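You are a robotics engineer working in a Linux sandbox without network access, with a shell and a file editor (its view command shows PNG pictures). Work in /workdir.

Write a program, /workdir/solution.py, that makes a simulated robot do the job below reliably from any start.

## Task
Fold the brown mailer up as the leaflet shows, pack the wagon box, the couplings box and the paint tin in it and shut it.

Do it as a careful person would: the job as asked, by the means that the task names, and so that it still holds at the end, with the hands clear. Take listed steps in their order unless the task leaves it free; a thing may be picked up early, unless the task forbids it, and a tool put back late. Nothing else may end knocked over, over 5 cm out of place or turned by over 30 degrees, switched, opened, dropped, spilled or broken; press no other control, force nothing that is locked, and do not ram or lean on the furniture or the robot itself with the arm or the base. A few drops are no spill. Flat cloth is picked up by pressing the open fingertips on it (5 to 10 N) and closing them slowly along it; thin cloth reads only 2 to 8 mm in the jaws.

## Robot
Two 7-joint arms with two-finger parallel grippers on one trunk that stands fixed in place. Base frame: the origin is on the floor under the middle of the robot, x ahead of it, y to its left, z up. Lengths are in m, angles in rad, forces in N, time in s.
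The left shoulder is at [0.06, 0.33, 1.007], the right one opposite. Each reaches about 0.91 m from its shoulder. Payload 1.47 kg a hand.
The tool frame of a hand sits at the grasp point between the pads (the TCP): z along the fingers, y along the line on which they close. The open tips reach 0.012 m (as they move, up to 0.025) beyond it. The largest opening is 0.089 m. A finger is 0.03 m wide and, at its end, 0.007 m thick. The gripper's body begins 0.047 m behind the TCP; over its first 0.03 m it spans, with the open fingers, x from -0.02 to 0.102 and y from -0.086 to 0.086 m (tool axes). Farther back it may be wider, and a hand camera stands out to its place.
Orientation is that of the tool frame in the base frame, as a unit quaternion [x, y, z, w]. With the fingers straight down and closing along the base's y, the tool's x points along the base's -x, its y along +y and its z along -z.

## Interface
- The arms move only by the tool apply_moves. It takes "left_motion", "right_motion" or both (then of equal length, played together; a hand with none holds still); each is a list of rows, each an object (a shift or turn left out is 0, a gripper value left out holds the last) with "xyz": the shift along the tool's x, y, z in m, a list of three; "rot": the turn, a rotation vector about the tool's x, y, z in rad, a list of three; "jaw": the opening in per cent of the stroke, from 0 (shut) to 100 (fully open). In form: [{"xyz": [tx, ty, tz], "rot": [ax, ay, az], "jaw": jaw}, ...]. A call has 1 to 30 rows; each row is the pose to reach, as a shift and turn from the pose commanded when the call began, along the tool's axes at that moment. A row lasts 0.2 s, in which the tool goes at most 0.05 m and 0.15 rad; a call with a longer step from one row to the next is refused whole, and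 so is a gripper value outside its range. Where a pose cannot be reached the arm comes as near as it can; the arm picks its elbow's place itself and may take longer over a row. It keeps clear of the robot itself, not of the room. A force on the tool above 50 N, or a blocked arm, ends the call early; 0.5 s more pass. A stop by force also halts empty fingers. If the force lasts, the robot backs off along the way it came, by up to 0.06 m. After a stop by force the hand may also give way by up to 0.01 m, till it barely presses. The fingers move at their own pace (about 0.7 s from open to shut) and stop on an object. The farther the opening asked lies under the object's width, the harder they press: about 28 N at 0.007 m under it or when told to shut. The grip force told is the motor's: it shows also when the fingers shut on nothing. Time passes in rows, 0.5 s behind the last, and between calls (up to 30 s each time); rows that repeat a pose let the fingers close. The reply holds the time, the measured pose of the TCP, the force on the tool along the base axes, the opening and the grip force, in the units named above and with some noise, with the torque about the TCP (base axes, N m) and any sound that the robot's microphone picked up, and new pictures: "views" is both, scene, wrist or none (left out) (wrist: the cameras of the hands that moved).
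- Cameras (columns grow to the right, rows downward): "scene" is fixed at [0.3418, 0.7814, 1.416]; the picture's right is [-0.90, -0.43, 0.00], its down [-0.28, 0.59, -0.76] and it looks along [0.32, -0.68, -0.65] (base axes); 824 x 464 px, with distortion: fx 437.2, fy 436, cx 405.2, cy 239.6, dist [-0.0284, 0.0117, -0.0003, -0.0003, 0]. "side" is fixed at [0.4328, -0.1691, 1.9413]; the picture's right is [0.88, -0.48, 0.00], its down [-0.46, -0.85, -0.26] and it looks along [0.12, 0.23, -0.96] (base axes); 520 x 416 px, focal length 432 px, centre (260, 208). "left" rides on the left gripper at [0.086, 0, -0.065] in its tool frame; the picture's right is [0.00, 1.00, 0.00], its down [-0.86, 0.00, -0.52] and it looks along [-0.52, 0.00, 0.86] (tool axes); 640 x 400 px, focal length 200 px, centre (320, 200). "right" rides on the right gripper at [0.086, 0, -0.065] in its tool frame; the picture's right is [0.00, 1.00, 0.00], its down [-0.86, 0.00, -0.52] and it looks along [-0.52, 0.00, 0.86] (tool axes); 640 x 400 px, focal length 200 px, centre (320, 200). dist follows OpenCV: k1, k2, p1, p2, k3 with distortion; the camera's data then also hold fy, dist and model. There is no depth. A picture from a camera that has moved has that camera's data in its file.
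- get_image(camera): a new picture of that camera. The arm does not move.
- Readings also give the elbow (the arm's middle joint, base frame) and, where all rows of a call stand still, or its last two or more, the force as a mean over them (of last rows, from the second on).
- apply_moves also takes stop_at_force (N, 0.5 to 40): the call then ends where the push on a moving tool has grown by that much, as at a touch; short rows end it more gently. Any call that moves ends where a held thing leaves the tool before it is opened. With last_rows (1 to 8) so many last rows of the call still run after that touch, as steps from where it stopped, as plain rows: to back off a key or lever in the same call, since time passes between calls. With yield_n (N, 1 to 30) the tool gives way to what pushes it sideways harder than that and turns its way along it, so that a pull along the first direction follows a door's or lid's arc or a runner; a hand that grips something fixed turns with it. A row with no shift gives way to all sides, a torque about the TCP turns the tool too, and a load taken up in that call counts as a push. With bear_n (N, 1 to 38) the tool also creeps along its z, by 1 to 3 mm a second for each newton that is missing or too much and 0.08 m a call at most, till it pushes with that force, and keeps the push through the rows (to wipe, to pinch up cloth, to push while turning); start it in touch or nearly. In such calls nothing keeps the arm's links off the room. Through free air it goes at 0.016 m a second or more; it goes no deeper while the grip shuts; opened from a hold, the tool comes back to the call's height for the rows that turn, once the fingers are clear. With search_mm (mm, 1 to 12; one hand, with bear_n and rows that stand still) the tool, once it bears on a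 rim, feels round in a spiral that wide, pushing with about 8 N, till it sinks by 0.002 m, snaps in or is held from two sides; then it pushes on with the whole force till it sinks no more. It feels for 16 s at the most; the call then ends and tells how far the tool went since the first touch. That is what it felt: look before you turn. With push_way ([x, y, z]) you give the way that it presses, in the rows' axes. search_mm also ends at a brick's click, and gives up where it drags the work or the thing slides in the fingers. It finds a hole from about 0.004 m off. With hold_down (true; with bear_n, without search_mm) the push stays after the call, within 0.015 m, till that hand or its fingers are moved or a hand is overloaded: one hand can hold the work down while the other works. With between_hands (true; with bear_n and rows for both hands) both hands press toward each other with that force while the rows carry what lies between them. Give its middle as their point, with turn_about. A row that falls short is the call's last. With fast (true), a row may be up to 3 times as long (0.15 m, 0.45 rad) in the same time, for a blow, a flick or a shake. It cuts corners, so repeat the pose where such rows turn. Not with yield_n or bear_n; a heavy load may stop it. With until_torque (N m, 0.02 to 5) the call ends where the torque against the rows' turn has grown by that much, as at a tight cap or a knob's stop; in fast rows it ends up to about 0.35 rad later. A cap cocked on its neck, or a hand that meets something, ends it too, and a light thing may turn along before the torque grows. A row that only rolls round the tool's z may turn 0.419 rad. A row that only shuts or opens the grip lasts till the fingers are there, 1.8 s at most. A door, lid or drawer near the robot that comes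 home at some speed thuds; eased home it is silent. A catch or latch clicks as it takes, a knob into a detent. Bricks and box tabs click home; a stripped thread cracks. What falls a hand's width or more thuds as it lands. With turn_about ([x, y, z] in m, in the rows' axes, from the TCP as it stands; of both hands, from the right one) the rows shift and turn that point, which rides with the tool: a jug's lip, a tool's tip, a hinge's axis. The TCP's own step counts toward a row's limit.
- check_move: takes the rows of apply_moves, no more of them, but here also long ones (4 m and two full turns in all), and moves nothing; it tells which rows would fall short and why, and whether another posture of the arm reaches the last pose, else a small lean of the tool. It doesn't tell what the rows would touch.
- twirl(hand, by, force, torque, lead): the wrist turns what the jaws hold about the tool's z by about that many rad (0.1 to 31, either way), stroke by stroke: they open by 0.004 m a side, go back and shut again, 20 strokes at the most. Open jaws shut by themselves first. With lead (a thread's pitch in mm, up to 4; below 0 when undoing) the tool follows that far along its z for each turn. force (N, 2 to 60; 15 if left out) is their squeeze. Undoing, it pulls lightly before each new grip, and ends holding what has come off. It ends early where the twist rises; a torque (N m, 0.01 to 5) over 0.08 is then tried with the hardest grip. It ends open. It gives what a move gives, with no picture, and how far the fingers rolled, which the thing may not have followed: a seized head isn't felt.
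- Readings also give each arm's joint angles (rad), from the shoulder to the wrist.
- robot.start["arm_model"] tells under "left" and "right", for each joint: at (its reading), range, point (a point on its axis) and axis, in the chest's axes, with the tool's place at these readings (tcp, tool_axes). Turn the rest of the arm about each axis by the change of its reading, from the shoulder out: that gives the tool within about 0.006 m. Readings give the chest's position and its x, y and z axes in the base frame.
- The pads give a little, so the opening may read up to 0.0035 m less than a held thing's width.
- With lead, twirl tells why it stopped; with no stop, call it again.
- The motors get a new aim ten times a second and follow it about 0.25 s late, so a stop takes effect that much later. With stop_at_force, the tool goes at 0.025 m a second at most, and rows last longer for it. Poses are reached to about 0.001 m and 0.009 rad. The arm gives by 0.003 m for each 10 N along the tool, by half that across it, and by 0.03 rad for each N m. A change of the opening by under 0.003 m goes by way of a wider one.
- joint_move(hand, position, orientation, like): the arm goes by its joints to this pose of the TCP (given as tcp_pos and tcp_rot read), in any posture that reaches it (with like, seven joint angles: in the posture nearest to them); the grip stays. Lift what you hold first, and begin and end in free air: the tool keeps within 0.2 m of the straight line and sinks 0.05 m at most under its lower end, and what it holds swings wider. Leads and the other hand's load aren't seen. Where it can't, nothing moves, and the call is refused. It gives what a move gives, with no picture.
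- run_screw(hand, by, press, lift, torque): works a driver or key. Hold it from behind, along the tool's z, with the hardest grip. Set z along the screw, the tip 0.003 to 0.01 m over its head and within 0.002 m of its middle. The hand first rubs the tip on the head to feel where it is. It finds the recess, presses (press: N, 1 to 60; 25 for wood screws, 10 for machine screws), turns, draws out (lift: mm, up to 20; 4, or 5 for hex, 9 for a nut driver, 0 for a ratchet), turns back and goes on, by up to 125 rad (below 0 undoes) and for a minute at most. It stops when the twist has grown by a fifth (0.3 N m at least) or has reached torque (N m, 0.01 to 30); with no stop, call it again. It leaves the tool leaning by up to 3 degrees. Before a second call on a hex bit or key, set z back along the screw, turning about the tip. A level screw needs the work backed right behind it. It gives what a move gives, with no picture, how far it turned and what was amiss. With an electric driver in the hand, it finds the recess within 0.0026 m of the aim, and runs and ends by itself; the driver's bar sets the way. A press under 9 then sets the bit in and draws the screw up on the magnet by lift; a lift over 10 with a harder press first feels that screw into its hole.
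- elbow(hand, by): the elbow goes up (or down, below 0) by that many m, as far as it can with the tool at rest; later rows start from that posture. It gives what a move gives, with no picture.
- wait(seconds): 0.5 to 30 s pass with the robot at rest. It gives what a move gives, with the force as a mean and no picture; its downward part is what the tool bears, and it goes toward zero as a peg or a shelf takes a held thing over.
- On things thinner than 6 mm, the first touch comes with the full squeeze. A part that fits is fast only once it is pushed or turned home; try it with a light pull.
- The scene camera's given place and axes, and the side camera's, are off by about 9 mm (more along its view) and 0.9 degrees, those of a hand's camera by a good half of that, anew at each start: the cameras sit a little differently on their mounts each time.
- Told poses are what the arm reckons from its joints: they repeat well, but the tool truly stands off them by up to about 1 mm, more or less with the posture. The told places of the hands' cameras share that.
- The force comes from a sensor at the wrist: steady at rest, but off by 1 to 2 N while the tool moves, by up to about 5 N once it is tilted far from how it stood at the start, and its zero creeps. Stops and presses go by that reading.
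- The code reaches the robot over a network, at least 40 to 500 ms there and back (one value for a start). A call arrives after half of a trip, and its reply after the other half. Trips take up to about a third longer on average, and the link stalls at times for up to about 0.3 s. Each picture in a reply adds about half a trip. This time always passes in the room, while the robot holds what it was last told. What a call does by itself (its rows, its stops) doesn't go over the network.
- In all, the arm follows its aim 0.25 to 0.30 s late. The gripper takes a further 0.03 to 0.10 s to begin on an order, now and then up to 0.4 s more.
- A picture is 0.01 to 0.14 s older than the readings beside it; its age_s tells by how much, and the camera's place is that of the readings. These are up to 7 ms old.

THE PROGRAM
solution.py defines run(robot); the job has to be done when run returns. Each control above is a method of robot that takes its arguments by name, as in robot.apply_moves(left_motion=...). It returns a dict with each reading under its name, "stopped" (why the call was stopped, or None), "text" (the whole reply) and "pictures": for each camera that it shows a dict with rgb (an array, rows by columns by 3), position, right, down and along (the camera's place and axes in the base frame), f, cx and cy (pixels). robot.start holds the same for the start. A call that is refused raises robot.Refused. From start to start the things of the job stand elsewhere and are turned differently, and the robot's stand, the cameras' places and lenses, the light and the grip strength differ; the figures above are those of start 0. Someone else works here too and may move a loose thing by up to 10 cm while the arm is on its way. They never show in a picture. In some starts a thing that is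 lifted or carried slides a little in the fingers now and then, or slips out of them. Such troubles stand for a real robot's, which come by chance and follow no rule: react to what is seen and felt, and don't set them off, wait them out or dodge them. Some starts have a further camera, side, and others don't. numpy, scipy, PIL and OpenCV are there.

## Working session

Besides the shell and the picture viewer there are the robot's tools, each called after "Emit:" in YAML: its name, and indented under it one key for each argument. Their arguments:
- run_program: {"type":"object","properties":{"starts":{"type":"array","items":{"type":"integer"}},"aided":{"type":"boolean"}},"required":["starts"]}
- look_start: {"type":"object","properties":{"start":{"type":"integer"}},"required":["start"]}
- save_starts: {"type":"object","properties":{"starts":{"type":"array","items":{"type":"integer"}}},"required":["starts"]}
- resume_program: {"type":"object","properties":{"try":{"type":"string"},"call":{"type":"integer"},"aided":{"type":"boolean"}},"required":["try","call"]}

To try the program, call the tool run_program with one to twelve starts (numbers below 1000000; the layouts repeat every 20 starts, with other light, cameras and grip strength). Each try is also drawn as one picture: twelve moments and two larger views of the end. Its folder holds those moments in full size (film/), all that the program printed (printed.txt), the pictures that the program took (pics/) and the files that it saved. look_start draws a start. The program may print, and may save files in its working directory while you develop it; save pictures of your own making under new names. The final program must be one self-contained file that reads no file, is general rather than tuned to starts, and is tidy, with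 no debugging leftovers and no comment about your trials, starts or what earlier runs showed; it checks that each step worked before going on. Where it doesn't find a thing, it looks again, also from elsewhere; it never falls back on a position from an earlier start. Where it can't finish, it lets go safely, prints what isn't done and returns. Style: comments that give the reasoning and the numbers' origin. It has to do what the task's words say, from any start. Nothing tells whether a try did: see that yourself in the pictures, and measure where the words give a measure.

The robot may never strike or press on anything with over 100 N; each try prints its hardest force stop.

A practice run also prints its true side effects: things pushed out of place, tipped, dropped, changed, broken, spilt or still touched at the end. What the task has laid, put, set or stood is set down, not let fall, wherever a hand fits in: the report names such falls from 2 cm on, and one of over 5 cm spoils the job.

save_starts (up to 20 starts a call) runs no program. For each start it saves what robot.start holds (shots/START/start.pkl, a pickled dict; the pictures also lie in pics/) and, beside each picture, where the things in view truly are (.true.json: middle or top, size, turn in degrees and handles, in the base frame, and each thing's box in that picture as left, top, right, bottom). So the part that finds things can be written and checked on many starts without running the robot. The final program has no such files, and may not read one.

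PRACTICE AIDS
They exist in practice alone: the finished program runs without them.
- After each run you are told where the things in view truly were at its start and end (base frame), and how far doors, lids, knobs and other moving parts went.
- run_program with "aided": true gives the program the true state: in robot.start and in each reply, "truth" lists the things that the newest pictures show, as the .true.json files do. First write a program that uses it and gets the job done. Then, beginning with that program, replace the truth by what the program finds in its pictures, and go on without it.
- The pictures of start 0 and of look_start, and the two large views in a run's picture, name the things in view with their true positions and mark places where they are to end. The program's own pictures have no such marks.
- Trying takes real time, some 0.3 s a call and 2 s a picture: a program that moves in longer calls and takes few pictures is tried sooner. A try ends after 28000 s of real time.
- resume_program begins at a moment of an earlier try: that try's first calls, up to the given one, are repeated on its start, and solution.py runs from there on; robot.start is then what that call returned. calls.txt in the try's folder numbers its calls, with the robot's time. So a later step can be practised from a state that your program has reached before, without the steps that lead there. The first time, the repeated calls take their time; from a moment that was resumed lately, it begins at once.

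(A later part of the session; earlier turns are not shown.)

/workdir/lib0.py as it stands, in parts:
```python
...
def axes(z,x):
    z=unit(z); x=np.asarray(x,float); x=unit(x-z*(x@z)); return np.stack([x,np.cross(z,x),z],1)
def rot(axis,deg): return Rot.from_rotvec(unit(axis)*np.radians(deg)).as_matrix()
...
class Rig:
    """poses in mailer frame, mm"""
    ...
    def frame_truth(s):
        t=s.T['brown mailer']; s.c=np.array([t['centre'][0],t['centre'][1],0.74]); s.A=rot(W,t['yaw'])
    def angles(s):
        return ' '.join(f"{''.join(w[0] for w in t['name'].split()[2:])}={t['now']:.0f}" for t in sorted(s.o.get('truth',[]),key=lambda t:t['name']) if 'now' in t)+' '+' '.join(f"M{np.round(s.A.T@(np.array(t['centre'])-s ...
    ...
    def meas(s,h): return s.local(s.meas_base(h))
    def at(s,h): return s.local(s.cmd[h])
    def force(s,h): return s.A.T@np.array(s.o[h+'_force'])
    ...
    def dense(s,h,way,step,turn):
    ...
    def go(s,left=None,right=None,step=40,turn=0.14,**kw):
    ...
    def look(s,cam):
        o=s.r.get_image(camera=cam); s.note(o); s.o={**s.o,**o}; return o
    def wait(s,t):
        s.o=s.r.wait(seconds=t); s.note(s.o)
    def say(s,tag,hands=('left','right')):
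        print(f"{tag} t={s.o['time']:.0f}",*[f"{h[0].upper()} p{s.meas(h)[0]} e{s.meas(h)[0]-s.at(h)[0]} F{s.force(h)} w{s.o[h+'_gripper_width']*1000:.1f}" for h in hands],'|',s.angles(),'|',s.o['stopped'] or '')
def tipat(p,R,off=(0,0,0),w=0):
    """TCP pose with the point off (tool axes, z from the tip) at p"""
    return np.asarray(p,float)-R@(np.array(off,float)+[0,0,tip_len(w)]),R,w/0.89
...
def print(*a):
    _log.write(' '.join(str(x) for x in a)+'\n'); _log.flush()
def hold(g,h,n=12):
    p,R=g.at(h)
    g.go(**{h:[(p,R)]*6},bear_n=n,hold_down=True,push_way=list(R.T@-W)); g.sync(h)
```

Emit:
run_program:
  starts: [4]
  aided: true

```text
start 4: the program ran to its end; ended at 64 s after 24 calls; force stops 0; side effects: mailer is still touched; picture: runs/010_start4/film.png
truly, at the start (base frame, m): brown mailer middle [0.45, 0.115, 0.741], turned -64.0 degrees; wagon box middle [0.698, -0.181, 0.761], turned -59.0 degrees; brown mailer inside top [0.453, 0.116, 0.743], turned -64.0 degrees; couplings box middle [0.632, -0.226, 0.756], turned -70.0 degrees; paint tin middle [0.556, -0.243, 0.761], turned -63.0 degrees; brown mailer left outer wall middle [0.395, 0.226, 0.741], turned to -0.0 degrees (shut 90.0, open 0.0); brown mailer left back ear middle [0.476, 0.255, 0.741], turned to 0.0 degrees (shut 90.0, open 0.0); brown mailer left wall top middle [0.381, 0.257, 0.741], turned to 0.0 degrees (shut 90.0, open 0.0); brown mailer back wall middle [0.528, 0.153, 0.741], turned to -0.0 degrees (shut 90.0, open 0.0); brown mailer left front ear middle [0.322, 0.181, 0.741], turned to -0.0 degrees (shut 90.0, open 0.0); brown mailer front wall middle [0.372, 0.077, 0.741], turned to 0.0 degrees (shut 90.0, open 0.0); brown mailer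 left inner wall middle [0.366, 0.287, 0.741], turned to 0.0 degrees (shut 90.0, open 0.0); brown mailer left lid wing middle [0.56, 0.284, 0.741], turned to 0.0 degrees (shut 90.0, open 0.0); brown mailer lid middle [0.605, 0.19, 0.741], turned to -0.0 degrees (shut 90.0, open 0.0); brown mailer right outer wall middle [0.504, 0.003, 0.741], turned to -0.0 degrees (shut 90.0, open 0.0); brown mailer right back ear middle [0.577, 0.049, 0.741], turned to 0.0 degrees (shut 90.0, open 0.0)
truly, at the end (base frame, m): brown mailer middle [0.451, 0.114, 0.741], turned -64.0 degrees; wagon box middle [0.698, -0.181, 0.761], turned -59.0 degrees; brown mailer inside top [0.454, 0.116, 0.743], turned -64.0 degrees; couplings box middle [0.632, -0.226, 0.756], turned -70.0 degrees; paint tin middle [0.556, -0.243, 0.761], turned -63.0 degrees; brown mailer back wall middle [0.529, 0.152, 0.741], turned to 0.0 degrees (shut 90.0, open 0.0); brown mailer front wall middle [0.373, 0.076, 0.742], turned to -0.0 degrees (shut 90.0, open 0.0); brown mailer right front ear middle [0.424, -0.027, 0.742], turned to 0.0 degrees (shut 90.0, open 0.0); brown mailer right outer wall middle [0.505, 0.003, 0.741], turned to 0.0 degrees (shut 90.0, open 0.0); brown mailer left outer wall middle [0.397, 0.226, 0.741], turned to 0.0 degrees (shut 90.0, open 0.0); brown mailer left back ear middle [0.478, 0.255, 0.742], turned to 0.0 degrees (shut 90.0, open 0.0); brown mailer right wall top middle [0.519, -0.028, 0.742], turned to -0.0 degrees (shut 90.0, open 0.0); brown mailer right back ear middle [0.578, 0.048, 0.741], turned to 0.0 degrees (shut 90.0, open 0.0); brown mailer lid middle [0.606, 0.189, 0.741], turned to -0.0 degrees (shut 90.0, open 0.0); brown mailer left wall top middle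 [0.382, 0.256, 0.742], turned to -0.0 degrees (shut 90.0, open 0.0); brown mailer left front ear middle [0.324, 0.18, 0.742], turned to 0.0 degrees (shut 90.0, open 0.0)
truly, parts that move: brown mailer left outer wall turns from 90 (shut) to 0 (open) degrees: -0 at the start, -0 to -0 on the way, 0 at the end; brown mailer left back ear turns from 90 (shut) to 0 (open) degrees: 0 at the start, 0 to 0 on the way, 0 at the end; brown mailer left wall top turns from 90 (shut) to 0 (open) degrees: 0 at the start, 0 to 0 on the way, -0 at the end; brown mailer back wall turns from 90 (shut) to 0 (open) degrees: -0 at the start, -0 to -0 on the way, 0 at the end; brown mailer left front ear turns from 90 (shut) to 0 (open) degrees: -0 at the start, -0 to -0 on the way, 0 at the end; brown mailer front wall turns from 90 (shut) to 0 (open) degrees: 0 at the start, 0 to 0 on the way, -0 at the end; brown mailer left inner wall turns from 90 (shut) to 0 (open) degrees: 0 at the start, 0 to 0 on the way, 0 at the end; brown mailer left lid wing turns from 90 (shut) to 0 (open) degrees: 0 at the start, 0 to 0 on the way, 0 at the end
```

```bash
cd /workdir; ./lg
```

```text
runs/010_start4
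hold t=8 L p[-8.1 30. 23.8] e[0. 0. 0.] F[-4.4 -3.8 19. ] R p[41.2 -92.8 196.6] e[11.2 -10.4 -1.6] F[0.7 0.1 0.1] w88.8 | M[1. -0. 1.] -64.0 0 | 
table t=12 L p[-8. 30.1 23.8] e[0. 0.1 0. ] F[-4.3 -3.5 18.8] R p[35.3 -96.4 17.1] e[0. 0. 0.] F[0.2 0. 0.7] w88.8 | M[1. -0. 1.] -64.0 0 | stopped in row 9 (right hand)
-1.1260392943645101
edge t=13 L p[-7.9 30.1 23.7] e[0.2 0.1 -0.1] F[-5. -3.8 21.3] R p[35.5 -94. 17.5] e[5.5 -22.7 -0.1] F[-0. 0.1 0.6] w88.8 | M[1. -0. 1.] -64.0 0 | 
-112,0.5 t=15 L p[-7.9 30.2 23.7] e[0.2 0.2 -0.1] F[-5. -3.7 21.4] R p[34.8 -92.7 17.4] e[4.8 -23.4 -0.2] F[-0.9 1. 1.3] w88.8 | M[1. -0. 1.] -64.0 0 | 
-112,3 t=17 L p[-7.9 30.2 23.7] e[0.2 0.2 -0.1] F[-3.7 -2.4 20.4] R p[35.2 -92.9 18.5] e[5.2 -23.6 -1.6] F[0.2 0.2 -0.2] w88.8 | M[1. -0. 1.] -64.0 0 | 
-112,6 t=18 L p[-7.8 30.2 23.7] e[0.3 0.2 -0.1] F[-3.9 -2.2 20.4] R p[35.2 -92.8 22.1] e[5.2 -23.5 -1. ] F[0.4 0.1 0. ] w88.8 | M[1. -0. 1.] -64.0 0 | 
-111,10 t=20 L p[-7.7 30.2 23.7] e[0.4 0.3 -0.1] F[-3.6 -2.7 20.3] R p[38. -90. 26.5] e[8. -21.6 -0.6] F[0.2 0.6 -0.2] w88.8 | M[1. -0. 1.] -64.0 0 | 
-109,15 t=22 L p[-7.7 30.2 23.7] e[0.4 0.3 -0.1] F[-2.2 -3.2 20.2] R p[40.2 -87.1 30.9] e[10.2 -20.8 -1.2] F[0.2 0.4 0. ] w88.8 | M[1. -0. 1.] -64.0 0 | 
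-105,18 t=24 L p[-7.7 30.2 23.7] e[0.4 0.3 -0.1] F[-2.2 -2.9 20.2] R p[42.7 -83.3 34.2] e[12.7 -21. -0.9] F[0.3 0.5 0.5] w88.8 | M[1. -0. 1.] -64.0 0 | 
-95,18 t=26 L p[-7.7 30.3 23.7] e[0.4 0.4 -0.1] F[-2.1 -3. 20.2] R p[46.2 -74.4 34.2] e[16.2 -22. -0.9] F[0. 0.5 -0.1] w88.8 | M[1. -0. 1.] -64.0 0 | 
v-85 t=27 R p[46.5 -73.9 35.3] e[16.5 -23.9 -5.8] F[0.3 0.4 0.3] w74.8 | M[1. -0. 1.] -64.0 0 | 
 rel t=29 | M[1. -0. 1.] -64.0 0 | 
v-75 t=32 R p[45. -73.1 38.4] e[15. -25.2 -5.4] F[0.2 0.4 0. ] w59.9 | M[1. -0. 1.] -64.0 0 | 
 rel t=34 | M[1. -0. 1.] -64.0 0 | 
v-65 t=36 R p[49.9 -69.3 40.7] e[19.9 -23.6 -4.5] F[-0. 0.4 -0.2] w45.1 | M[1. -0. 1.] -64.0 0 | 
 rel t=37 | M[1. -0. 1.] -64.0 0 | 
v-55 t=39 R p[48.5 -67.5 39.9] e[18.5 -26.7 -5.7] F[0. 0.3 0.3] w35.1 | M[1. -0. 1.] -64.0 0 | 
 rel t=40 | M[1. -0. 1.] -64.0 0 | 
3s t=44 | M[1. 0. 1.] -64.0 0 | 
20s t=64 | M[1. 0. 1.] -64.0 0 | 
```

```bash
cd /workdir; cat >> lib0.py <<'E'
def check(g,h,way,step=40,turn=0.14):
    p,R=g.at(h); r=g.dense(h,way,step,turn)[:30]
    return g.r.check_move(**{h+'_motion':[dict(xyz=list(R.T@(q-p)/1000),rot=list(Rot.from_matrix(R.T@Q).as_rotvec()),jaw=float(np.clip(j,0,100))) for q,Q,j in r]})
E
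cat > exp.py <<'E'
def run(robot):
    g=Rig(robot); g.c=np.array([0.42,0.0,0.74]); g.A=rot(W,-90)
    F=axes(-W,-V)
    g.go(left=[tipat((0,0,150),F)],right=[tipat((240,0,150),F)])
    t=time.time()
    o=check(g,'right',[tipat((90,0,150),F)],step=5); print(o if not isinstance(o,dict) else {k:v for k,v in o.items() if k not in('pictures','truth')})
    g.go(right=[tipat((90,0,150),F)],step=5); g.say('go'); print(g.o['text'])
E
cat lib0.py exp.py > solution.py
```

```text
(no output)
```

Emit:
run_program:
  starts: [3]

```text
start 3: the program ran to its end; ended at 9 s after 3 calls; force stops 0; side effects: none; picture: runs/011_start3/film.png
truly, at the start (base frame, m): brown mailer middle [0.311, 0.021, 0.741], turned -79.0 degrees; wagon box middle [0.459, -0.351, 0.761], turned 178.0 degrees; brown mailer inside top [0.315, 0.022, 0.743], turned -79.0 degrees; couplings box middle [0.458, -0.271, 0.756], turned 167.0 degrees; paint tin middle [0.486, -0.198, 0.761], turned 174.0 degrees; brown mailer back wall middle [0.397, 0.038, 0.741], turned to -0.0 degrees (shut 90.0, open 0.0); goods board middle [0.467, -0.277, 0.743], turned 174.0 degrees; brown mailer lid middle [0.481, 0.054, 0.741], turned to -0.0 degrees (shut 90.0, open 0.0); brown mailer right back ear middle [0.418, -0.075, 0.741], turned to 0.0 degrees (shut 90.0, open 0.0); brown mailer left back ear middle [0.373, 0.15, 0.741], turned to 0.0 degrees (shut 90.0, open 0.0); brown mailer right lid wing middle [0.501, -0.048, 0.741], turned to 0.0 degrees (shut 90.0, open 0.0); brown mailer right outer wall middle [0.335, -0.101, 0.741], turned to -0.0 degrees (shut 90.0, open 0.0); brown mailer left lid wing middle [0.461, 0.157, 0.741], turned to 0.0 degrees (shut 90.0, open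 0.0); brown mailer left outer wall middle [0.288, 0.143, 0.741], turned to -0.0 degrees (shut 90.0, open 0.0); brown mailer front wall middle [0.226, 0.005, 0.741], turned to 0.0 degrees (shut 90.0, open 0.0); brown mailer right wall top middle [0.342, -0.134, 0.741], turned to 0.0 degrees (shut 90.0, open 0.0)
truly, at the end (base frame, m): brown mailer middle [0.311, 0.021, 0.741], turned -79.0 degrees; wagon box middle [0.459, -0.351, 0.761], turned 178.0 degrees; brown mailer inside top [0.315, 0.022, 0.743], turned -79.0 degrees; couplings box middle [0.458, -0.271, 0.756], turned 167.0 degrees; paint tin middle [0.486, -0.198, 0.761], turned 174.0 degrees; brown mailer right back ear middle [0.418, -0.075, 0.741], turned to 0.0 degrees (shut 90.0, open 0.0); brown mailer back wall middle [0.397, 0.038, 0.741], turned to -0.0 degrees (shut 90.0, open 0.0); brown mailer lid middle [0.481, 0.054, 0.741], turned to -0.0 degrees (shut 90.0, open 0.0); brown mailer right outer wall middle [0.335, -0.101, 0.741], turned to -0.0 degrees (shut 90.0, open 0.0); brown mailer right wall top middle [0.342, -0.134, 0.741], turned to 0.0 degrees (shut 90.0, open 0.0); brown mailer right lid wing middle [0.501, -0.048, 0.741], turned to 0.0 degrees (shut 90.0, open 0.0); brown mailer right inner wall middle [0.348, -0.166, 0.741], turned to 0.0 degrees (shut 90.0, open 0.0); brown mailer left back ear middle [0.373, 0.15, 0.741], turned to 0.0 degrees (shut 90.0, open 0.0); brown mailer tuck flap middle [0.561, 0.07, 0.741], turned to -0.0 degrees (shut 90.0, open 0.0); brown mailer left lid wing middle [0.461, 0.157, 0.741], turned to 0.0 degrees (shut 90.0, open 0.0); brown mailer right front ear middle [0.249, -0.108, 0.741], turned to -0.0 degrees (shut 90.0, open 0.0)
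truly, parts that move: brown mailer back wall turns from 90 (shut) to 0 (open) degrees: -0 at the start, -0 to -0 on the way, -0 at the end; brown mailer lid turns from 90 (shut) to 0 (open) degrees: -0 at the start, -0 to -0 on the way, -0 at the end; brown mailer right back ear turns from 90 (shut) to 0 (open) degrees: 0 at the start, 0 to 0 on the way, 0 at the end; brown mailer left back ear turns from 90 (shut) to 0 (open) degrees: 0 at the start, 0 to 0 on the way, 0 at the end; brown mailer right lid wing turns from 90 (shut) to 0 (open) degrees: 0 at the start, 0 to 0 on the way, 0 at the end; brown mailer right outer wall turns from 90 (shut) to 0 (open) degrees: -0 at the start, -0 to -0 on the way, -0 at the end; brown mailer left lid wing turns from 90 (shut) to 0 (open) degrees: 0 at the start, 0 to 0 on the way, 0 at the end; brown mailer left outer wall turns from 90 (shut) to 0 (open) degrees: -0 at the start, -0 to -0 on the way, -0 at the end
```

```bash
cd /workdir; ./lg
```

```text
runs/011_start3
{'stopped': None, 'text': 'every row is in reach', 'every row is in reach': ''}
go t=9 L p[-5.7 1.2 173.3] e[-5.7 1.2 -1.1] F[-12.7 -2.3 1.5] R p[96.6 0.8 173.2] e[6.6 0.8 -1.2] F[12.9 2. -1.9] | | 
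time: 8.8
left_tcp_pos: [0.4212, 0.0057, 0.9133]
left_tcp_rot: [-0.004, 1.0, -0.005, 0.003]
left_force: [-2.3, 12.7, 1.5]
left_wrist_torque: [-0.58, -0.09, -0.07]
left_gripper_width: 0.0
left_grasp_force: 19.8
left_joint angles: [0.557, 0.105, 0.178, 2.08, -0.017, 0.948, -2.391]
left_elbow: [0.1248, 0.2789, 1.293]
right_tcp_pos: [0.4208, -0.0966, 0.9132]
right_tcp_rot: [0.008, 1.0, 0.004, -0.001]
right_force: [2.0, -12.9, -1.9]
right_wrist_torque: [0.44, 0.07, -0.14]
right_gripper_width: 0.0
right_grasp_force: 20.8
right_joint angles: [-1.061, -0.88, 1.372, 2.208, 0.906, 1.312, 3.047]
right_elbow: [-0.0019, -0.1139, 1.2018]
right joints allow a turn about the tool's z of: [0.0, -6.283]
chest position: [-0.0001, 0.0, 1.0069]
chest axes: [[1.0, 0.0, 0.0001], [0.0, 1.0, 0.0], [-0.0001, 0.0, 1.0]]
```

```bash
cd /workdir
cat >> lib0.py <<'E'
DOWN=np.diag([1.,-1,-1])
def split(R):
    z=R[:,2]; ax=np.cross(-W,z); n=np.linalg.norm(ax)
    lean=ax/n*np.arctan2(n,-z[2]) if n>1e-9 else np.zeros(3)
    x=Rot.from_rotvec(-lean).apply(R[:,0])
    return lean,np.arctan2(x[1],x[0])
def join(lean,psi): return Rot.from_rotvec(lean).as_matrix()@rot(W,np.degrees(psi))@DOWN
def swing(g,h,pose,start=None):
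    """way points to pose, rolling so that the camera never points at the own shoulder"""
    p,R=start or g.at(h); q,Q=pose[:2]
    sh=g.A.T@(np.array([0.06,0.33 if h=='left' else -0.33,1.0])-g.c)*1000
    def unwrapped(p,R):
        lean,psi=split(R); d=p-R[:,2]*200-sh; out=np.arctan2(d[1],d[0])
        return lean,out+(psi-out+np.pi)%(2*np.pi)-np.pi
    l0,a0=unwrapped(p,R); l1,a1=unwrapped(q,Q)
    if start is None:
        # the wrist's own reading tells on which side of the dead zone it stands
        j=g.o[h+'_joint angles'][6]; d=p-R[:,2]*200-sh; out=np.arctan2(d[1],d[0])
        a0+=2*np.pi*np.round((out+j-a0)/(2*np.pi))
    n=int(abs(a1-a0)/0.5)+2
    return [(p+(q-p)*t,join(l0+(l1-l0)*t,a0+(a1-a0)*t))+tuple(pose[2:]) for t in np.arange(1,n+1)/n]
def pad(p,R,w,side=1):
    return tipat(p,R,(0,side*(w/2+0.3),0),w)
def joints(g):
    print('  J',*[np.round(g.o[h+'_joint angles'],1) for h in ('left','right')])
E
cat > exp.py <<'E'
def run(robot):
    g=Rig(robot); g.frame_truth()
    RL=rot(V,-35)@axes(-W,-V)
    R0=axes(-W,U)   # y = z x x = -V : +y finger is the front one
    RR=rot(U,8)@R0
    g.go(right=swing(g,'right',pad((230,-125,220),RR,89))); joints(g)
    g.go(left=[tipat((-5,30,120),RL),tipat((-5,30,12),RL)],right=[pad((30,-125,120),RR,89)])
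    g.go(left=[tipat((-5,30,-2),RL)],stop_at_force=3,step=2); 
    hold(g,'left',20); g.say('hold'); joints(g)
    g.go(right=[pad((30,-125,6),RR,89)])
    g.go(right=[pad((30,-125,-4),RR,89)],stop_at_force=3,step=1); g.say('table')
    dz=g.at('right')[0][2]-pad((30,-125,0),RR,89)[0][2]; print(dz)
    P=lambda v,z,a=8,w=89: pad((30,v,z+dz),rot(U,a)@R0,w)
    g.go(right=[P(-120,0.7),P(-114,0.5)],step=2); g.say('edge')
    for v,z in [(-112,0.5),(-112,3),(-112,6),(-111,10),(-109,15),(-105,18),(-95,18)]:
        g.go(right=[P(v,z)]*2,step=1.5); g.say(f'{v},{z}')
    for v,w in [(-85,75),(-75,60),(-65,45),(-55,35)]:
        g.go(right=[P(v,20,8,w)]*3,step=5); g.say(f'v{v}',['right'])
        g.go(right=[P(v-25,20,8,min(89,w+25))]*3,step=10); g.say(f'   rel',[])
    g.look('scene')
    g.wait(3); g.say('3s',[])
    g.wait(20); g.say('20s',[])
E
cat lib0.py exp.py > solution.py
```

```text
(no output)
```

Emit:
run_program:
  starts: [4]
  aided: true

```text
start 4: the program ran to its end; ended at 63 s after 25 calls; force stops 0; side effects: mailer is still touched; picture: runs/012_start4/film.png
truly, at the start (base frame, m): brown mailer middle [0.45, 0.115, 0.741], turned -64.0 degrees; wagon box middle [0.698, -0.181, 0.761], turned -59.0 degrees; brown mailer inside top [0.453, 0.116, 0.743], turned -64.0 degrees; couplings box middle [0.632, -0.226, 0.756], turned -70.0 degrees; paint tin middle [0.556, -0.243, 0.761], turned -63.0 degrees; brown mailer left outer wall middle [0.395, 0.226, 0.741], turned to -0.0 degrees (shut 90.0, open 0.0); brown mailer left back ear middle [0.476, 0.255, 0.741], turned to 0.0 degrees (shut 90.0, open 0.0); brown mailer left wall top middle [0.381, 0.257, 0.741], turned to 0.0 degrees (shut 90.0, open 0.0); brown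 mailer back wall middle [0.528, 0.153, 0.741], turned to -0.0 degrees (shut 90.0, open 0.0); brown mailer left front ear middle [0.322, 0.181, 0.741], turned to -0.0 degrees (shut 90.0, open 0.0); brown mailer front wall middle [0.372, 0.077, 0.741], turned to 0.0 degrees (shut 90.0, open 0.0); brown mailer left inner wall middle [0.366, 0.287, 0.741], turned to 0.0 degrees (shut 90.0, open 0.0); brown mailer left lid wing middle [0.56, 0.284, 0.741], turned to 0.0 degrees (shut 90.0, open 0.0); brown mailer lid middle [0.605, 0.19, 0.741], turned to -0.0 degrees (shut 90.0, open 0.0); brown mailer right outer wall middle [0.504, 0.003, 0.741], turned to -0.0 degrees (shut 90.0, open 0.0); brown mailer right back ear middle [0.577, 0.049, 0.741], turned to 0.0 degrees (shut 90.0, open 0.0)
truly, at the end (base frame, m): brown mailer middle [0.45, 0.114, 0.741], turned -64.0 degrees; wagon box middle [0.698, -0.181, 0.761], turned -59.0 degrees; brown mailer inside top [0.454, 0.116, 0.743], turned -64.0 degrees; couplings box middle [0.632, -0.226, 0.756], turned -70.0 degrees; paint tin middle [0.556, -0.243, 0.761], turned -63.0 degrees; brown mailer back wall middle [0.529, 0.152, 0.741], turned to 0.0 degrees (shut 90.0, open 0.0); brown mailer right outer wall middle [0.504, 0.003, 0.741], turned to 0.0 degrees (shut 90.0, open 0.0); brown mailer right wall top middle [0.519, -0.028, 0.742], turned to -0.0 degrees (shut 90.0, open 0.0); brown mailer right back ear middle [0.578, 0.048, 0.742], turned to 0.0 degrees (shut 90.0, open 0.0); brown mailer left outer wall middle [0.396, 0.226, 0.741], turned to 0.0 degrees (shut 90.0, open 0.0); brown mailer left back ear middle [0.477, 0.255, 0.742], turned to 0.0 degrees (shut 90.0, open 0.0); brown mailer front wall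 middle [0.372, 0.076, 0.742], turned to -0.0 degrees (shut 90.0, open 0.0); brown mailer right inner wall middle [0.534, -0.058, 0.742], turned to -0.0 degrees (shut 90.0, open 0.0); brown mailer right front ear middle [0.423, -0.027, 0.742], turned to 0.0 degrees (shut 90.0, open 0.0); brown mailer left wall top middle [0.382, 0.256, 0.742], turned to -0.0 degrees (shut 90.0, open 0.0); brown mailer lid middle [0.606, 0.189, 0.742], turned to -0.0 degrees (shut 90.0, open 0.0)
truly, parts that move: brown mailer left outer wall turns from 90 (shut) to 0 (open) degrees: -0 at the start, -0 to -0 on the way, 0 at the end; brown mailer left back ear turns from 90 (shut) to 0 (open) degrees: 0 at the start, 0 to 0 on the way, 0 at the end; brown mailer left wall top turns from 90 (shut) to 0 (open) degrees: 0 at the start, 0 to 0 on the way, -0 at the end; brown mailer back wall turns from 90 (shut) to 0 (open) degrees: -0 at the start, -0 to -0 on the way, 0 at the end; brown mailer left front ear turns from 90 (shut) to 0 (open) degrees: -0 at the start, -0 to -0 on the way, 0 at the end; brown mailer front wall turns from 90 (shut) to 0 (open) degrees: 0 at the start, 0 to 0 on the way, -0 at the end; brown mailer left inner wall turns from 90 (shut) to 0 (open) degrees: 0 at the start, 0 to 0 on the way, -0 at the end; brown mailer left lid wing turns from 90 (shut) to 0 (open) degrees: 0 at the start, 0 to 0 on the way, 0 at the end
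```

```bash
cd /workdir; ./lg
```

```text
runs/012_start4
 J [0.7 -0.3 -0.3 2.2 -0.1 1.2 -2.7] [2.7 -1.9 -0.6 2. -1.5 2.5 -3.1]
hold t=10 L p[-18.6 30.3 23.9] e[0. 0. 0.] F[-3.3 -2.8 19.9] R p[87. -0.5 185.4] e[57. 81.8 47.2] F[0.4 0. -0.2] w88.8 | M[0. 0. 1.] -64.0 0 | 
 J [2.3 -0.7 -2. 2.6 0.5 -0.2 -3.1] [2.9 -1.6 -1.1 1.7 -1.6 2. -3. ]
table t=14 L p[-18.5 30.4 23.9] e[0.1 0. 0. ] F[-3.8 -3.6 20.7] R p[76.5 -3. 62. ] e[46.5 79.3 47.8] F[0.1 -0.2 0.2] w88.8 | M[0. 0. 1.] -64.0 0 | 
-4.000000000000014
edge t=16 L p[-18.4 30.5 23.9] e[0.2 0.1 0. ] F[-3.5 -3.3 21. ] R p[83.2 6.4 61.7] e[53.2 77.7 47. ] F[0. 0. -0.3] w88.8 | M[1. -0. 1.] -64.0 0 | 
-112,0.5 t=17 L p[-18.4 30.5 23.9] e[0.2 0.1 0. ] F[-3.3 -3.2 20.8] R p[84. 8. 61.3] e[54. 77.3 46.6] F[0.4 0.3 0.3] w88.8 | M[1. -0. 1.] -64.0 0 | 
-112,3 t=18 L p[-18.4 30.5 23.9] e[0.2 0.1 0. ] F[-3.3 -3.1 20.8] R p[84.4 8. 64. ] e[54.4 77.3 46.8] F[0.4 0.5 0.3] w88.8 | M[1. -0. 1.] -64.0 0 | 
-112,6 t=19 L p[-18.3 30.4 23.9] e[0.3 0.1 0. ] F[-3.4 -3. 21. ] R p[84.4 8. 66.7] e[54.4 77.3 46.5] F[0. 0.3 0.1] w88.8 | M[1. -0. 1.] -64.0 0 | 
-111,10 t=21 L p[-18.3 30.5 23.9] e[0.3 0.2 0. ] F[-3. -3.2 21.1] R p[85.5 8.9 70.8] e[55.5 77.3 46.6] F[-0.1 0.5 0.1] w88.8 | M[1. -0. 1.] -64.0 0 | 
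-109,15 t=22 L p[-18.3 30.5 23.9] e[0.3 0.2 0. ] F[-3.1 -3. 20.9] R p[87.7 10.5 76.2] e[57.7 76.8 47. ] F[0.4 0.1 0.1] w88.8 | M[1. -0. 1.] -64.0 0 | 
-105,18 t=24 L p[-18.3 30.5 23.9] e[0.3 0.2 0. ] F[-3.1 -2.9 20.9] R p[90.2 13.3 78.6] e[60.2 75.6 46.4] F[0.3 0.6 0. ] w88.8 | M[1. -0. 1.] -64.0 0 | 
-95,18 t=26 L p[-18.2 30.6 23.9] e[0.4 0.3 0. ] F[-2.9 -2.8 20.8] R p[96.7 21. 77.7] e[66.7 73.4 45.5] F[0.2 0.6 0.1] w88.8 | M[1. -0. 1.] -64.0 0 | 
v-85 t=27 R p[96.5 20.7 77.9] e[66.5 70.6 39.7] F[-0.2 0.2 0.1] w82.1 | M[1. -0. 1.] -64.0 0 | 
 rel t=29 | M[1. -0. 1.] -64.0 0 | 
v-75 t=31 R p[99.7 22.6 79.8] e[69.7 70.5 38.9] F[0.2 0.4 0.6] w60.5 | M[1. -0. 1.] -64.0 0 | 
 rel t=32 | M[1. -0. 1.] -64.0 0 | 
v-65 t=34 R p[102.4 24.6 81. ] e[72.4 70.3 38.6] F[0.1 0. -0.1] w44.8 | M[1. -0. 1.] -64.0 0 | 
 rel t=35 | M[1. -0. 1.] -64.0 0 | 
v-55 t=37 R p[105.3 26.8 80.8] e[75.3 67.5 38.1] F[0.1 0.3 -0.1] w35.1 | M[1. -0. 1.] -64.0 0 | 
 rel t=39 | M[1. -0. 1.] -64.0 0 | 
3s t=42 | M[1. -0. 1.] -64.0 0 | 
20s t=63 | M[1. -0. 1.] -64.0 0 | 
```

```bash
cd /workdir; sed -i "s/j=g.o\[h+'_joint angles'\]\[6\];/j=g.o[h+'_joint angles'][6]*(1 if h=='left' else -1);/" lib0.py
sed -i 's/RL=rot(V,-35)@axes(-W,-V)/RL=rot(V,-30)@axes(-W,V)/; s/g.go(right=swing(g,.right.,pad((230,-125,220),RR,89)))/g.go(left=swing(g,"left",tipat((-50,30,220),RL)),right=swing(g,"right",pad((300,-100,220),RR,89)))/' exp.py; cat lib0.py exp.py > solution.py; head -8 exp.py
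```

```text
def run(robot):
    g=Rig(robot); g.frame_truth()
    RL=rot(V,-30)@axes(-W,V)
    R0=axes(-W,U)   # y = z x x = -V : +y finger is the front one
    RR=rot(U,8)@R0
    g.go(left=swing(g,"left",tipat((-50,30,220),RL)),right=swing(g,"right",pad((300,-100,220),RR,89))); joints(g)
    g.go(left=[tipat((-5,30,120),RL),tipat((-5,30,12),RL)],right=[pad((30,-125,120),RR,89)])
    g.go(left=[tipat((-5,30,-2),RL)],stop_at_force=3,step=2); 
```

Emit:
run_program:
  starts: [4]
  aided: true

```text
start 4: the program ran to its end; ended at 69 s after 26 calls; force stops 0; side effects: mailer is still touched; picture: runs/013_start4/film.png
truly, at the start (base frame, m): brown mailer middle [0.45, 0.115, 0.741], turned -64.0 degrees; wagon box middle [0.698, -0.181, 0.761], turned -59.0 degrees; brown mailer inside top [0.453, 0.116, 0.743], turned -64.0 degrees; couplings box middle [0.632, -0.226, 0.756], turned -70.0 degrees; paint tin middle [0.556, -0.243, 0.761], turned -63.0 degrees; brown mailer left outer wall middle [0.395, 0.226, 0.741], turned to -0.0 degrees (shut 90.0, open 0.0); brown mailer left back ear middle [0.476, 0.255, 0.741], turned to 0.0 degrees (shut 90.0, open 0.0); brown mailer left wall top middle [0.381, 0.257, 0.741], turned to 0.0 degrees (shut 90.0, open 0.0); brown mailer back wall middle [0.528, 0.153, 0.741], turned to -0.0 degrees (shut 90.0, open 0.0); brown mailer left front ear middle [0.322, 0.181, 0.741], turned to -0.0 degrees (shut 90.0, open 0.0); brown mailer front wall middle [0.372, 0.077, 0.741], turned to 0.0 degrees (shut 90.0, open 0.0); brown mailer left inner wall middle [0.366, 0.287, 0.741], turned to 0.0 degrees (shut 90.0, open 0.0); brown mailer left lid wing middle [0.56, 0.284, 0.741], turned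 to 0.0 degrees (shut 90.0, open 0.0); brown mailer lid middle [0.605, 0.19, 0.741], turned to -0.0 degrees (shut 90.0, open 0.0); brown mailer right outer wall middle [0.504, 0.003, 0.741], turned to -0.0 degrees (shut 90.0, open 0.0); brown mailer right back ear middle [0.577, 0.049, 0.741], turned to 0.0 degrees (shut 90.0, open 0.0)
truly, at the end (base frame, m): brown mailer middle [0.452, 0.114, 0.741], turned -64.0 degrees; wagon box middle [0.698, -0.181, 0.761], turned -59.0 degrees; brown mailer inside top [0.455, 0.116, 0.743], turned -64.0 degrees; couplings box middle [0.632, -0.226, 0.756], turned -70.0 degrees; paint tin middle [0.556, -0.243, 0.761], turned -63.0 degrees; brown mailer front wall middle [0.373, 0.076, 0.741], turned to -0.0 degrees (shut 90.0, open 0.0); brown mailer back wall middle [0.53, 0.152, 0.741], turned to 0.0 degrees (shut 90.0, open 0.0); brown mailer right front ear middle [0.424, -0.027, 0.742], turned to 0.0 degrees (shut 90.0, open 0.0); brown mailer left outer wall middle [0.398, 0.226, 0.741], turned to 0.0 degrees (shut 90.0, open 0.0); brown mailer left back ear middle [0.479, 0.255, 0.742], turned to 0.0 degrees (shut 90.0, open 0.0); brown mailer right outer wall middle [0.505, 0.002, 0.741], turned to 0.0 degrees (shut 90.0, open 0.0); brown mailer right back ear middle [0.579, 0.048, 0.742], turned to 0.0 degrees (shut 90.0, open 0.0); brown mailer lid middle [0.607, 0.189, 0.742], turned to -0.0 degrees (shut 90.0, open 0.0); brown mailer left wall top middle [0.383, 0.256, 0.742], turned to -0.0 degrees (shut 90.0, open 0.0); brown mailer right wall top middle [0.52, -0.028, 0.742], turned to -0.0 degrees (shut 90.0, open 0.0); brown mailer left front ear middle [0.324, 0.18, 0.741], turned to 0.0 degrees (shut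 90.0, open 0.0)
truly, parts that move: brown mailer left outer wall turns from 90 (shut) to 0 (open) degrees: -0 at the start, -0 to -0 on the way, 0 at the end; brown mailer left back ear turns from 90 (shut) to 0 (open) degrees: 0 at the start, 0 to 0 on the way, 0 at the end; brown mailer left wall top turns from 90 (shut) to 0 (open) degrees: 0 at the start, 0 to 0 on the way, -0 at the end; brown mailer back wall turns from 90 (shut) to 0 (open) degrees: -0 at the start, -0 to -0 on the way, 0 at the end; brown mailer left front ear turns from 90 (shut) to 0 (open) degrees: -0 at the start, -0 to -0 on the way, 0 at the end; brown mailer front wall turns from 90 (shut) to 0 (open) degrees: 0 at the start, 0 to 0 on the way, -0 at the end; brown mailer left inner wall turns from 90 (shut) to 0 (open) degrees: 0 at the start, 0 to 0 on the way, 0 at the end; brown mailer left lid wing turns from 90 (shut) to 0 (open) degrees: 0 at the start, 0 to 0 on the way, 0 at the end
```

```bash
cd /workdir; ./lg
```

```text
runs/013_start4
 J [0.2 -0.4 -0. 2.5 0.6 0.8 0.3] [0.7 -0. -0.4 2.1 0. 1. 1.4]
hold t=15 L p[-16.4 30.4 24.4] e[0. 0. 0.] F[-4.6 -4.3 19.7] R p[29.9 -83. 138.7] e[-0.1 -0.7 0.5] F[0.4 0.3 0.2] w88.8 | M[1. -0. 1.] -64.0 0 | 
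 J [0.3 0.3 0.1 2.4 1.5 0.3 -0.6] [1.1 0.1 -0.2 2.2 -0. 0.7 2. ]
table t=18 L p[-16.4 30.5 24.4] e[0. 0.1 0. ] F[-4.6 -4. 19.5] R p[30.1 -83.6 19. ] e[0. 0. 0.] F[0.7 0.5 1.3] w88.8 | M[1. 0. 1.] -64.0 0 | stopped in row 8 (right hand)
0.7739607056355027
edge t=21 L p[-16.3 30.5 24.4] e[0.2 0.1 0. ] F[-4.2 -4. 19.5] R p[29.5 -71.4 21.1] e[-0.5 -0. 1.6] F[0.1 -0.6 3.1] w88.8 | M[1. 0. 1.] -64.0 0 | 
-112,0.5 t=22 L p[-16.2 30.6 24.4] e[0.2 0.2 0. ] F[-4. -3.8 19.2] R p[29.1 -70.1 21.2] e[-0.9 -0.7 1.7] F[0.8 -2.5 4.9] w88.8 | M[1. 0. 1.] -64.0 0 | 
-112,3 t=23 L p[-16.2 30.6 24.4] e[0.2 0.2 0. ] F[-4. -3.8 19.4] R p[29.4 -68.8 21.7] e[-0.6 0.6 -0.3] F[-0.1 -0.2 1. ] w88.8 | M[1. 0. 1.] -64.0 0 | 
-112,6 t=24 L p[-16.2 30.7 24.4] e[0.3 0.3 0. ] F[-4. -3.6 19.4] R p[30.1 -68.8 24.7] e[0.1 0.5 -0.3] F[-0.1 -0. -0.1] w88.8 | M[1. 0. 1.] -64.0 0 | 
-111,10 t=26 L p[-16.1 30.7 24.4] e[0.4 0.3 0. ] F[-3.9 -3.4 19.3] R p[29.5 -68.2 28.5] e[-0.5 0.1 -0.5] F[0.3 0.2 0.1] w88.8 | M[1. 0. 1.] -64.0 0 | 
-109,15 t=28 L p[-16. 30.7 24.4] e[0.4 0.4 0. ] F[-3.9 -3.9 19. ] R p[29.7 -65.8 33.8] e[-0.3 0.6 -0.2] F[0.2 0.2 0.3] w88.8 | M[1. 0. 1.] -64.0 0 | 
-105,18 t=29 L p[-16. 30.7 24.4] e[0.4 0.4 0. ] F[-3.8 -3.6 18.9] R p[29.5 -62.1 36.3] e[-0.5 0.2 -0.7] F[0.4 0.5 0.1] w88.8 | M[1. 0. 1.] -64.0 0 | 
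-95,18 t=31 L p[-16.1 30.8 24.3] e[0.3 0.4 -0.1] F[-3.6 -3.5 19.2] R p[30.2 -52.8 37.4] e[0.2 -0.5 0.4] F[-0.1 0.3 0.4] w88.8 | M[1. 0. 1.] -64.0 0 | 
v-85 t=33 R p[29.7 -49.5 42.9] e[-0.3 0.4 -0.1] F[-0.3 0.1 -0.1] w74.8 | M[1. 0. 1.] -64.0 0 | 
 rel t=34 | M[1. 0. 1.] -64.0 0 | 
v-75 t=36 R p[30.1 -47.7 45.7] e[0.1 0.2 -0. ] F[0.2 0.4 -0.2] w59.9 | M[1. 0. 1.] -64.0 0 | 
 rel t=38 | M[1. 0. 1.] -64.0 0 | 
v-65 t=40 R p[29.6 -46. 46.8] e[-0.4 -0.4 -0.3] F[0.4 0.3 0.3] w44.3 | M[1. 0. 1.] -64.0 0 | 
 rel t=41 | M[1. 0. 1.] -64.0 0 | 
v-55 t=43 R p[29.9 -40.6 47.3] e[-0.1 0.1 -0.2] F[-0. 0.2 0.2] w34.3 | M[1. 0. 1.] -64.0 0 | 
 rel t=44 | M[1. 0. 1.] -64.0 0 | 
3s t=48 | M[1. 0. 1.] -64.0 0 | 
20s t=68 | M[2. 1. 1.] -64.0 0 | 
```

```bash
cd /workdir; cat > exp.py <<'E'
def run(robot):
    g=Rig(robot); g.frame_truth()
    RL=rot(V,-30)@axes(-W,V)
    R0=axes(-W,U)   # y = z x x = -V : +y finger is the front one
    RR=rot(U,8)@R0
    g.go(left=swing(g,"left",tipat((-50,30,220),RL)),right=swing(g,"right",pad((300,-100,220),RR,89)))
    g.go(left=[tipat((-5,30,120),RL),tipat((-5,30,12),RL)],right=[pad((30,-125,120),RR,89)])
    g.go(left=[tipat((-5,30,-2),RL)],stop_at_force=3,step=2); 
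    hold(g,'left',25)
    for a,z0 in [(3.5,-0.8),(3.5,0.3),(12,-0.8)]:
        RR=rot(U,a)@R0
        g.go(right=[pad((30,-126,15),RR,89),pad((30,-126,5),RR,89)])
        g.go(right=[pad((30,-126,-4),RR,89)],stop_at_force=3,step=1)
        dz=g.at('right')[0][2]-pad((30,-126,0),RR,89)[0][2]; print('tilt',a,z0,'dz',round(dz,1))
        P=lambda v,z: pad((30,v,z+dz),RR,89)
        for v,z in [(-121,0),(-119,0),(-117.5,0),(-116,0),(-114.5,0),(-113,0),(-111,0),(-110,3),(-109,7),(-107,12)]:
            g.go(right=[P(v,z+z0)]*2,step=1.5)
            print(v,z,'at',(g.meas('right')[0]-P(0,0)[0])[1:],'F',g.force('right'),g.angles())
        g.go(right=[P(-128,15)],step=5); print('rel',g.angles())
E
cat lib0.py exp.py > solution.py
```

```text
(no output)
```

Emit:
run_program:
  starts: [4]
  aided: true

```text
start 4: the program ran to its end; ended at 68 s after 44 calls; force stops 1, the hardest at 50 N; side effects: mailer is still touched; picture: runs/014_start4/film.png
truly, at the start (base frame, m): brown mailer middle [0.45, 0.115, 0.741], turned -64.0 degrees; wagon box middle [0.698, -0.181, 0.761], turned -59.0 degrees; brown mailer inside top [0.453, 0.116, 0.743], turned -64.0 degrees; couplings box middle [0.632, -0.226, 0.756], turned -70.0 degrees; paint tin middle [0.556, -0.243, 0.761], turned -63.0 degrees; brown mailer left outer wall middle [0.395, 0.226, 0.741], turned to -0.0 degrees (shut 90.0, open 0.0); brown mailer left back ear middle [0.476, 0.255, 0.741], turned to 0.0 degrees (shut 90.0, open 0.0); brown mailer left wall top middle [0.381, 0.257, 0.741], turned to 0.0 degrees (shut 90.0, open 0.0); brown mailer back wall middle [0.528, 0.153, 0.741], turned to -0.0 degrees (shut 90.0, open 0.0); brown mailer left front ear middle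 [0.322, 0.181, 0.741], turned to -0.0 degrees (shut 90.0, open 0.0); brown mailer front wall middle [0.372, 0.077, 0.741], turned to 0.0 degrees (shut 90.0, open 0.0); brown mailer left inner wall middle [0.366, 0.287, 0.741], turned to 0.0 degrees (shut 90.0, open 0.0); brown mailer left lid wing middle [0.56, 0.284, 0.741], turned to 0.0 degrees (shut 90.0, open 0.0); brown mailer lid middle [0.605, 0.19, 0.741], turned to -0.0 degrees (shut 90.0, open 0.0); brown mailer right outer wall middle [0.504, 0.003, 0.741], turned to -0.0 degrees (shut 90.0, open 0.0); brown mailer right back ear middle [0.577, 0.049, 0.741], turned to 0.0 degrees (shut 90.0, open 0.0)
truly, at the end (base frame, m): brown mailer middle [0.457, 0.115, 0.741], turned -63.0 degrees; wagon box middle [0.698, -0.181, 0.761], turned -59.0 degrees; brown mailer inside top [0.46, 0.117, 0.743], turned -63.0 degrees; couplings box middle [0.632, -0.226, 0.756], turned -70.0 degrees; paint tin middle [0.556, -0.243, 0.761], turned -63.0 degrees; brown mailer front wall middle [0.379, 0.077, 0.742], turned to 0.4 degrees (shut 90.0, open 0.0); brown mailer back wall middle [0.535, 0.155, 0.741], turned to -0.0 degrees (shut 90.0, open 0.0); brown mailer right front ear middle [0.432, -0.026, 0.742], turned to -0.0 degrees (shut 90.0, open 0.0); brown mailer left outer wall middle [0.401, 0.226, 0.742], turned to 0.0 degrees (shut 90.0, open 0.0); brown mailer left back ear middle [0.482, 0.257, 0.742], turned to 0.0 degrees (shut 90.0, open 0.0); brown mailer right outer wall middle [0.512, 0.005, 0.742], turned to 0.0 degrees (shut 90.0, open 0.0); brown mailer left wall top middle [0.386, 0.257, 0.742], turned to -0.0 degrees (shut 90.0, open 0.0); brown mailer left front ear middle [0.329, 0.18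, 0.742], turned to 0.0 degrees (shut 90.0, open 0.0); brown mailer right back ear middle [0.585, 0.051, 0.742], turned to 0.1 degrees (shut 90.0, open 0.0); brown mailer lid middle [0.611, 0.193, 0.741], turned to 0.0 degrees (shut 90.0, open 0.0); brown mailer right wall top middle [0.528, -0.026, 0.742], turned to -0.0 degrees (shut 90.0, open 0.0)
truly, parts that move: brown mailer left outer wall turns from 90 (shut) to 0 (open) degrees: -0 at the start, -0 to 0.1 on the way, 0 at the end; brown mailer left back ear turns from 90 (shut) to 0 (open) degrees: 0 at the start, 0 to 0 on the way, 0 at the end; brown mailer left wall top turns from 90 (shut) to 0 (open) degrees: 0 at the start, 0 to 0 on the way, -0 at the end; brown mailer back wall turns from 90 (shut) to 0 (open) degrees: -0 at the start, -0 to 0.1 on the way, -0 at the end; brown mailer left front ear turns from 90 (shut) to 0 (open) degrees: -0 at the start, -0 to -0 on the way, 0 at the end; brown mailer front wall turns from 90 (shut) to 0 (open) degrees: 0 at the start, 0 to 2.3 on the way, 0.4 at the end; brown mailer left inner wall turns from 90 (shut) to 0 (open) degrees: 0 at the start, 0 to 0 on the way, 0 at the end; brown mailer left lid wing turns from 90 (shut) to 0 (open) degrees: 0 at the start, 0 to 0 on the way, 0 at the end
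```

```bash
cd /workdir; ./lg
```

```text
runs/014_start4
tilt 3.5 -0.8 dz 0.5
-121 0 at [-120. 0.] F [0.3 -0.3 2.4] M[1. 0. 1.] -64.0 0
-119 0 at [-119.4 -0.4] F [-0.4 -1.3 2.8] M[1. 0. 1.] -64.0 0
-117.5 0 at [-118.3 -0.4] F [0.5 -1.6 3.4] M[1. 0. 1.] -64.0 0
-116 0 at [-116.4 -0.3] F [0.1 -1.5 3.4] M[1. 0. 1.] -64.0 0
-114.5 0 at [-115.9 -0.4] F [0.7 -3.2 4.2] M[1. 0. 1.] -64.0 0
-113 0 at [-115.6 -0.7] F [0.4 -5.2 4. ] M[2. 1. 1.] -64.0 0
-111 0 at [-115. -0.9] F [1. -8. 4.8] M[2. 1. 1.] -64.0 0
-110 3 at [-113.8 -0.3] F [0.6 -6.4 0.3] M[2. 2. 1.] -64.0 0
-109 7 at [-113.5 2.2] F [1.3 -6.9 -0.6] fw=2 M[3. 3. 1.] -64.0 0
-107 12 at [-111.7 5.5] F [-0. 0.4 -0.2] M[3. 5. 1.] -64.0 0
rel M[3. 5. 1.] -64.0 0
tilt 3.5 0.3 dz 0.4
-121 0 at [-121.2 0.2] F [0.1 0.2 -0.2] M[3. 5. 1.] -64.0 0
-119 0 at [-119.2 0.2] F [0.1 0.2 0.1] M[3. 5. 1.] -64.0 0
-117.5 0 at [-117.7 0.4] F [0.2 0.1 0.2] M[3. 5. 1.] -64.0 0
-116 0 at [-116.3 0.1] F [0.3 0.2 0.2] M[3. 5. 1.] -64.0 0
-114.5 0 at [-114.8 0.4] F [0.1 0.2 -0.1] M[3. 5. 1.] -64.0 0
-113 0 at [-112.9 0.5] F [0.1 0.3 0. ] M[3. 5. 1.] -64.0 0
-111 0 at [-111.6 0.4] F [-0.1 0.3 -0.1] M[3. 5. 1.] -64.0 0
-110 3 at [-109.6 3.7] F [0.1 0.3 0.1] M[3. 5. 1.] -64.0 0
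-109 7 at [-108.6 7.3] F [-0. 0.1 -0.3] M[3. 5. 1.] -64.0 0
-107 12 at [-106.7 12.5] F [0.1 0.3 0. ] M[3. 5. 1.] -64.0 0
rel M[3. 5. 1.] -64.0 0
tilt 12 -0.8 dz 1.4
-121 0 at [-121. -0.2] F [0.7 -1.1 2.9] M[3. 5. 1.] -64.0 0
-119 0 at [-119.3 -0.5] F [0.8 -1.3 3. ] M[3. 5. 1.] -64.0 0
-117.5 0 at [-117.8 -0.3] F [0.6 -1.4 3.7] M[3. 5. 1.] -64.0 0
-116 0 at [-115.8 -0.3] F [-0.2 0.4 0.9] M[3. 5. 1.] -64.0 0
-114.5 0 at [-115.3 -0.5] F [1. -1.2 3.2] M[3. 5. 1.] -64.0 0
-113 0 at [-112.9 -0.3] F [-0. -0.3 1. ] M[3. 5. 1.] -64.0 0
-111 0 at [-110.6 -0.3] F [0.5 -0.8 2.5] M[3. 5. 1.] -64.0 0
-110 3 at [-109.3 2. ] F [0.4 0.3 0.1] M[3. 6. 1.] -63.0 0
-109 7 at [-108. 6.1] F [0.1 0.3 0.1] M[3. 6. 1.] -63.0 0
-107 12 at [-106.1 11.2] F [0.2 0.4 0.5] M[3. 6. 1.] -63.0 0
rel M[3. 6. 1.] -63.0 0
```

```bash
cd /workdir; sed -n 14,22p runs/014_start4/calls.txt | cut -c1-400; cat runs/014_start4/printed.txt | head
```

```text
14 27.2 s apply_moves
15 28.7 s apply_moves
16 30.1 s apply_moves
17 31.8 s apply_moves
18 33.2 s apply_moves
19 34.2 s apply_moves
20 36.5 s apply_moves
21 38.2 s apply_moves
22 39.4 s apply_moves
```

```bash
cd /workdir; cat > exp.py <<'E'
def run(robot):
    g=Rig(robot); g.c=np.array([0.45,0.115,0.74]); g.A=rot(W,-64)
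    R0=axes(-W,U); RR=rot(U,3.5)@R0
    P=lambda v,z: pad((30,v,z+0.5),RR,89)
    g.say('start')
    q,R,_=P(-109,6.2); p,_=g.meas('right'); print(q,p)
    g.cmd['right']=(g.c+g.A@q/1000,g.A@R)
    g.go(right=[P(-107,11.2)]*2,step=1.5,views='both'); print(g.o['text'])
E
cat lib0.py exp.py > solution.py
```

```text
(no output)
```

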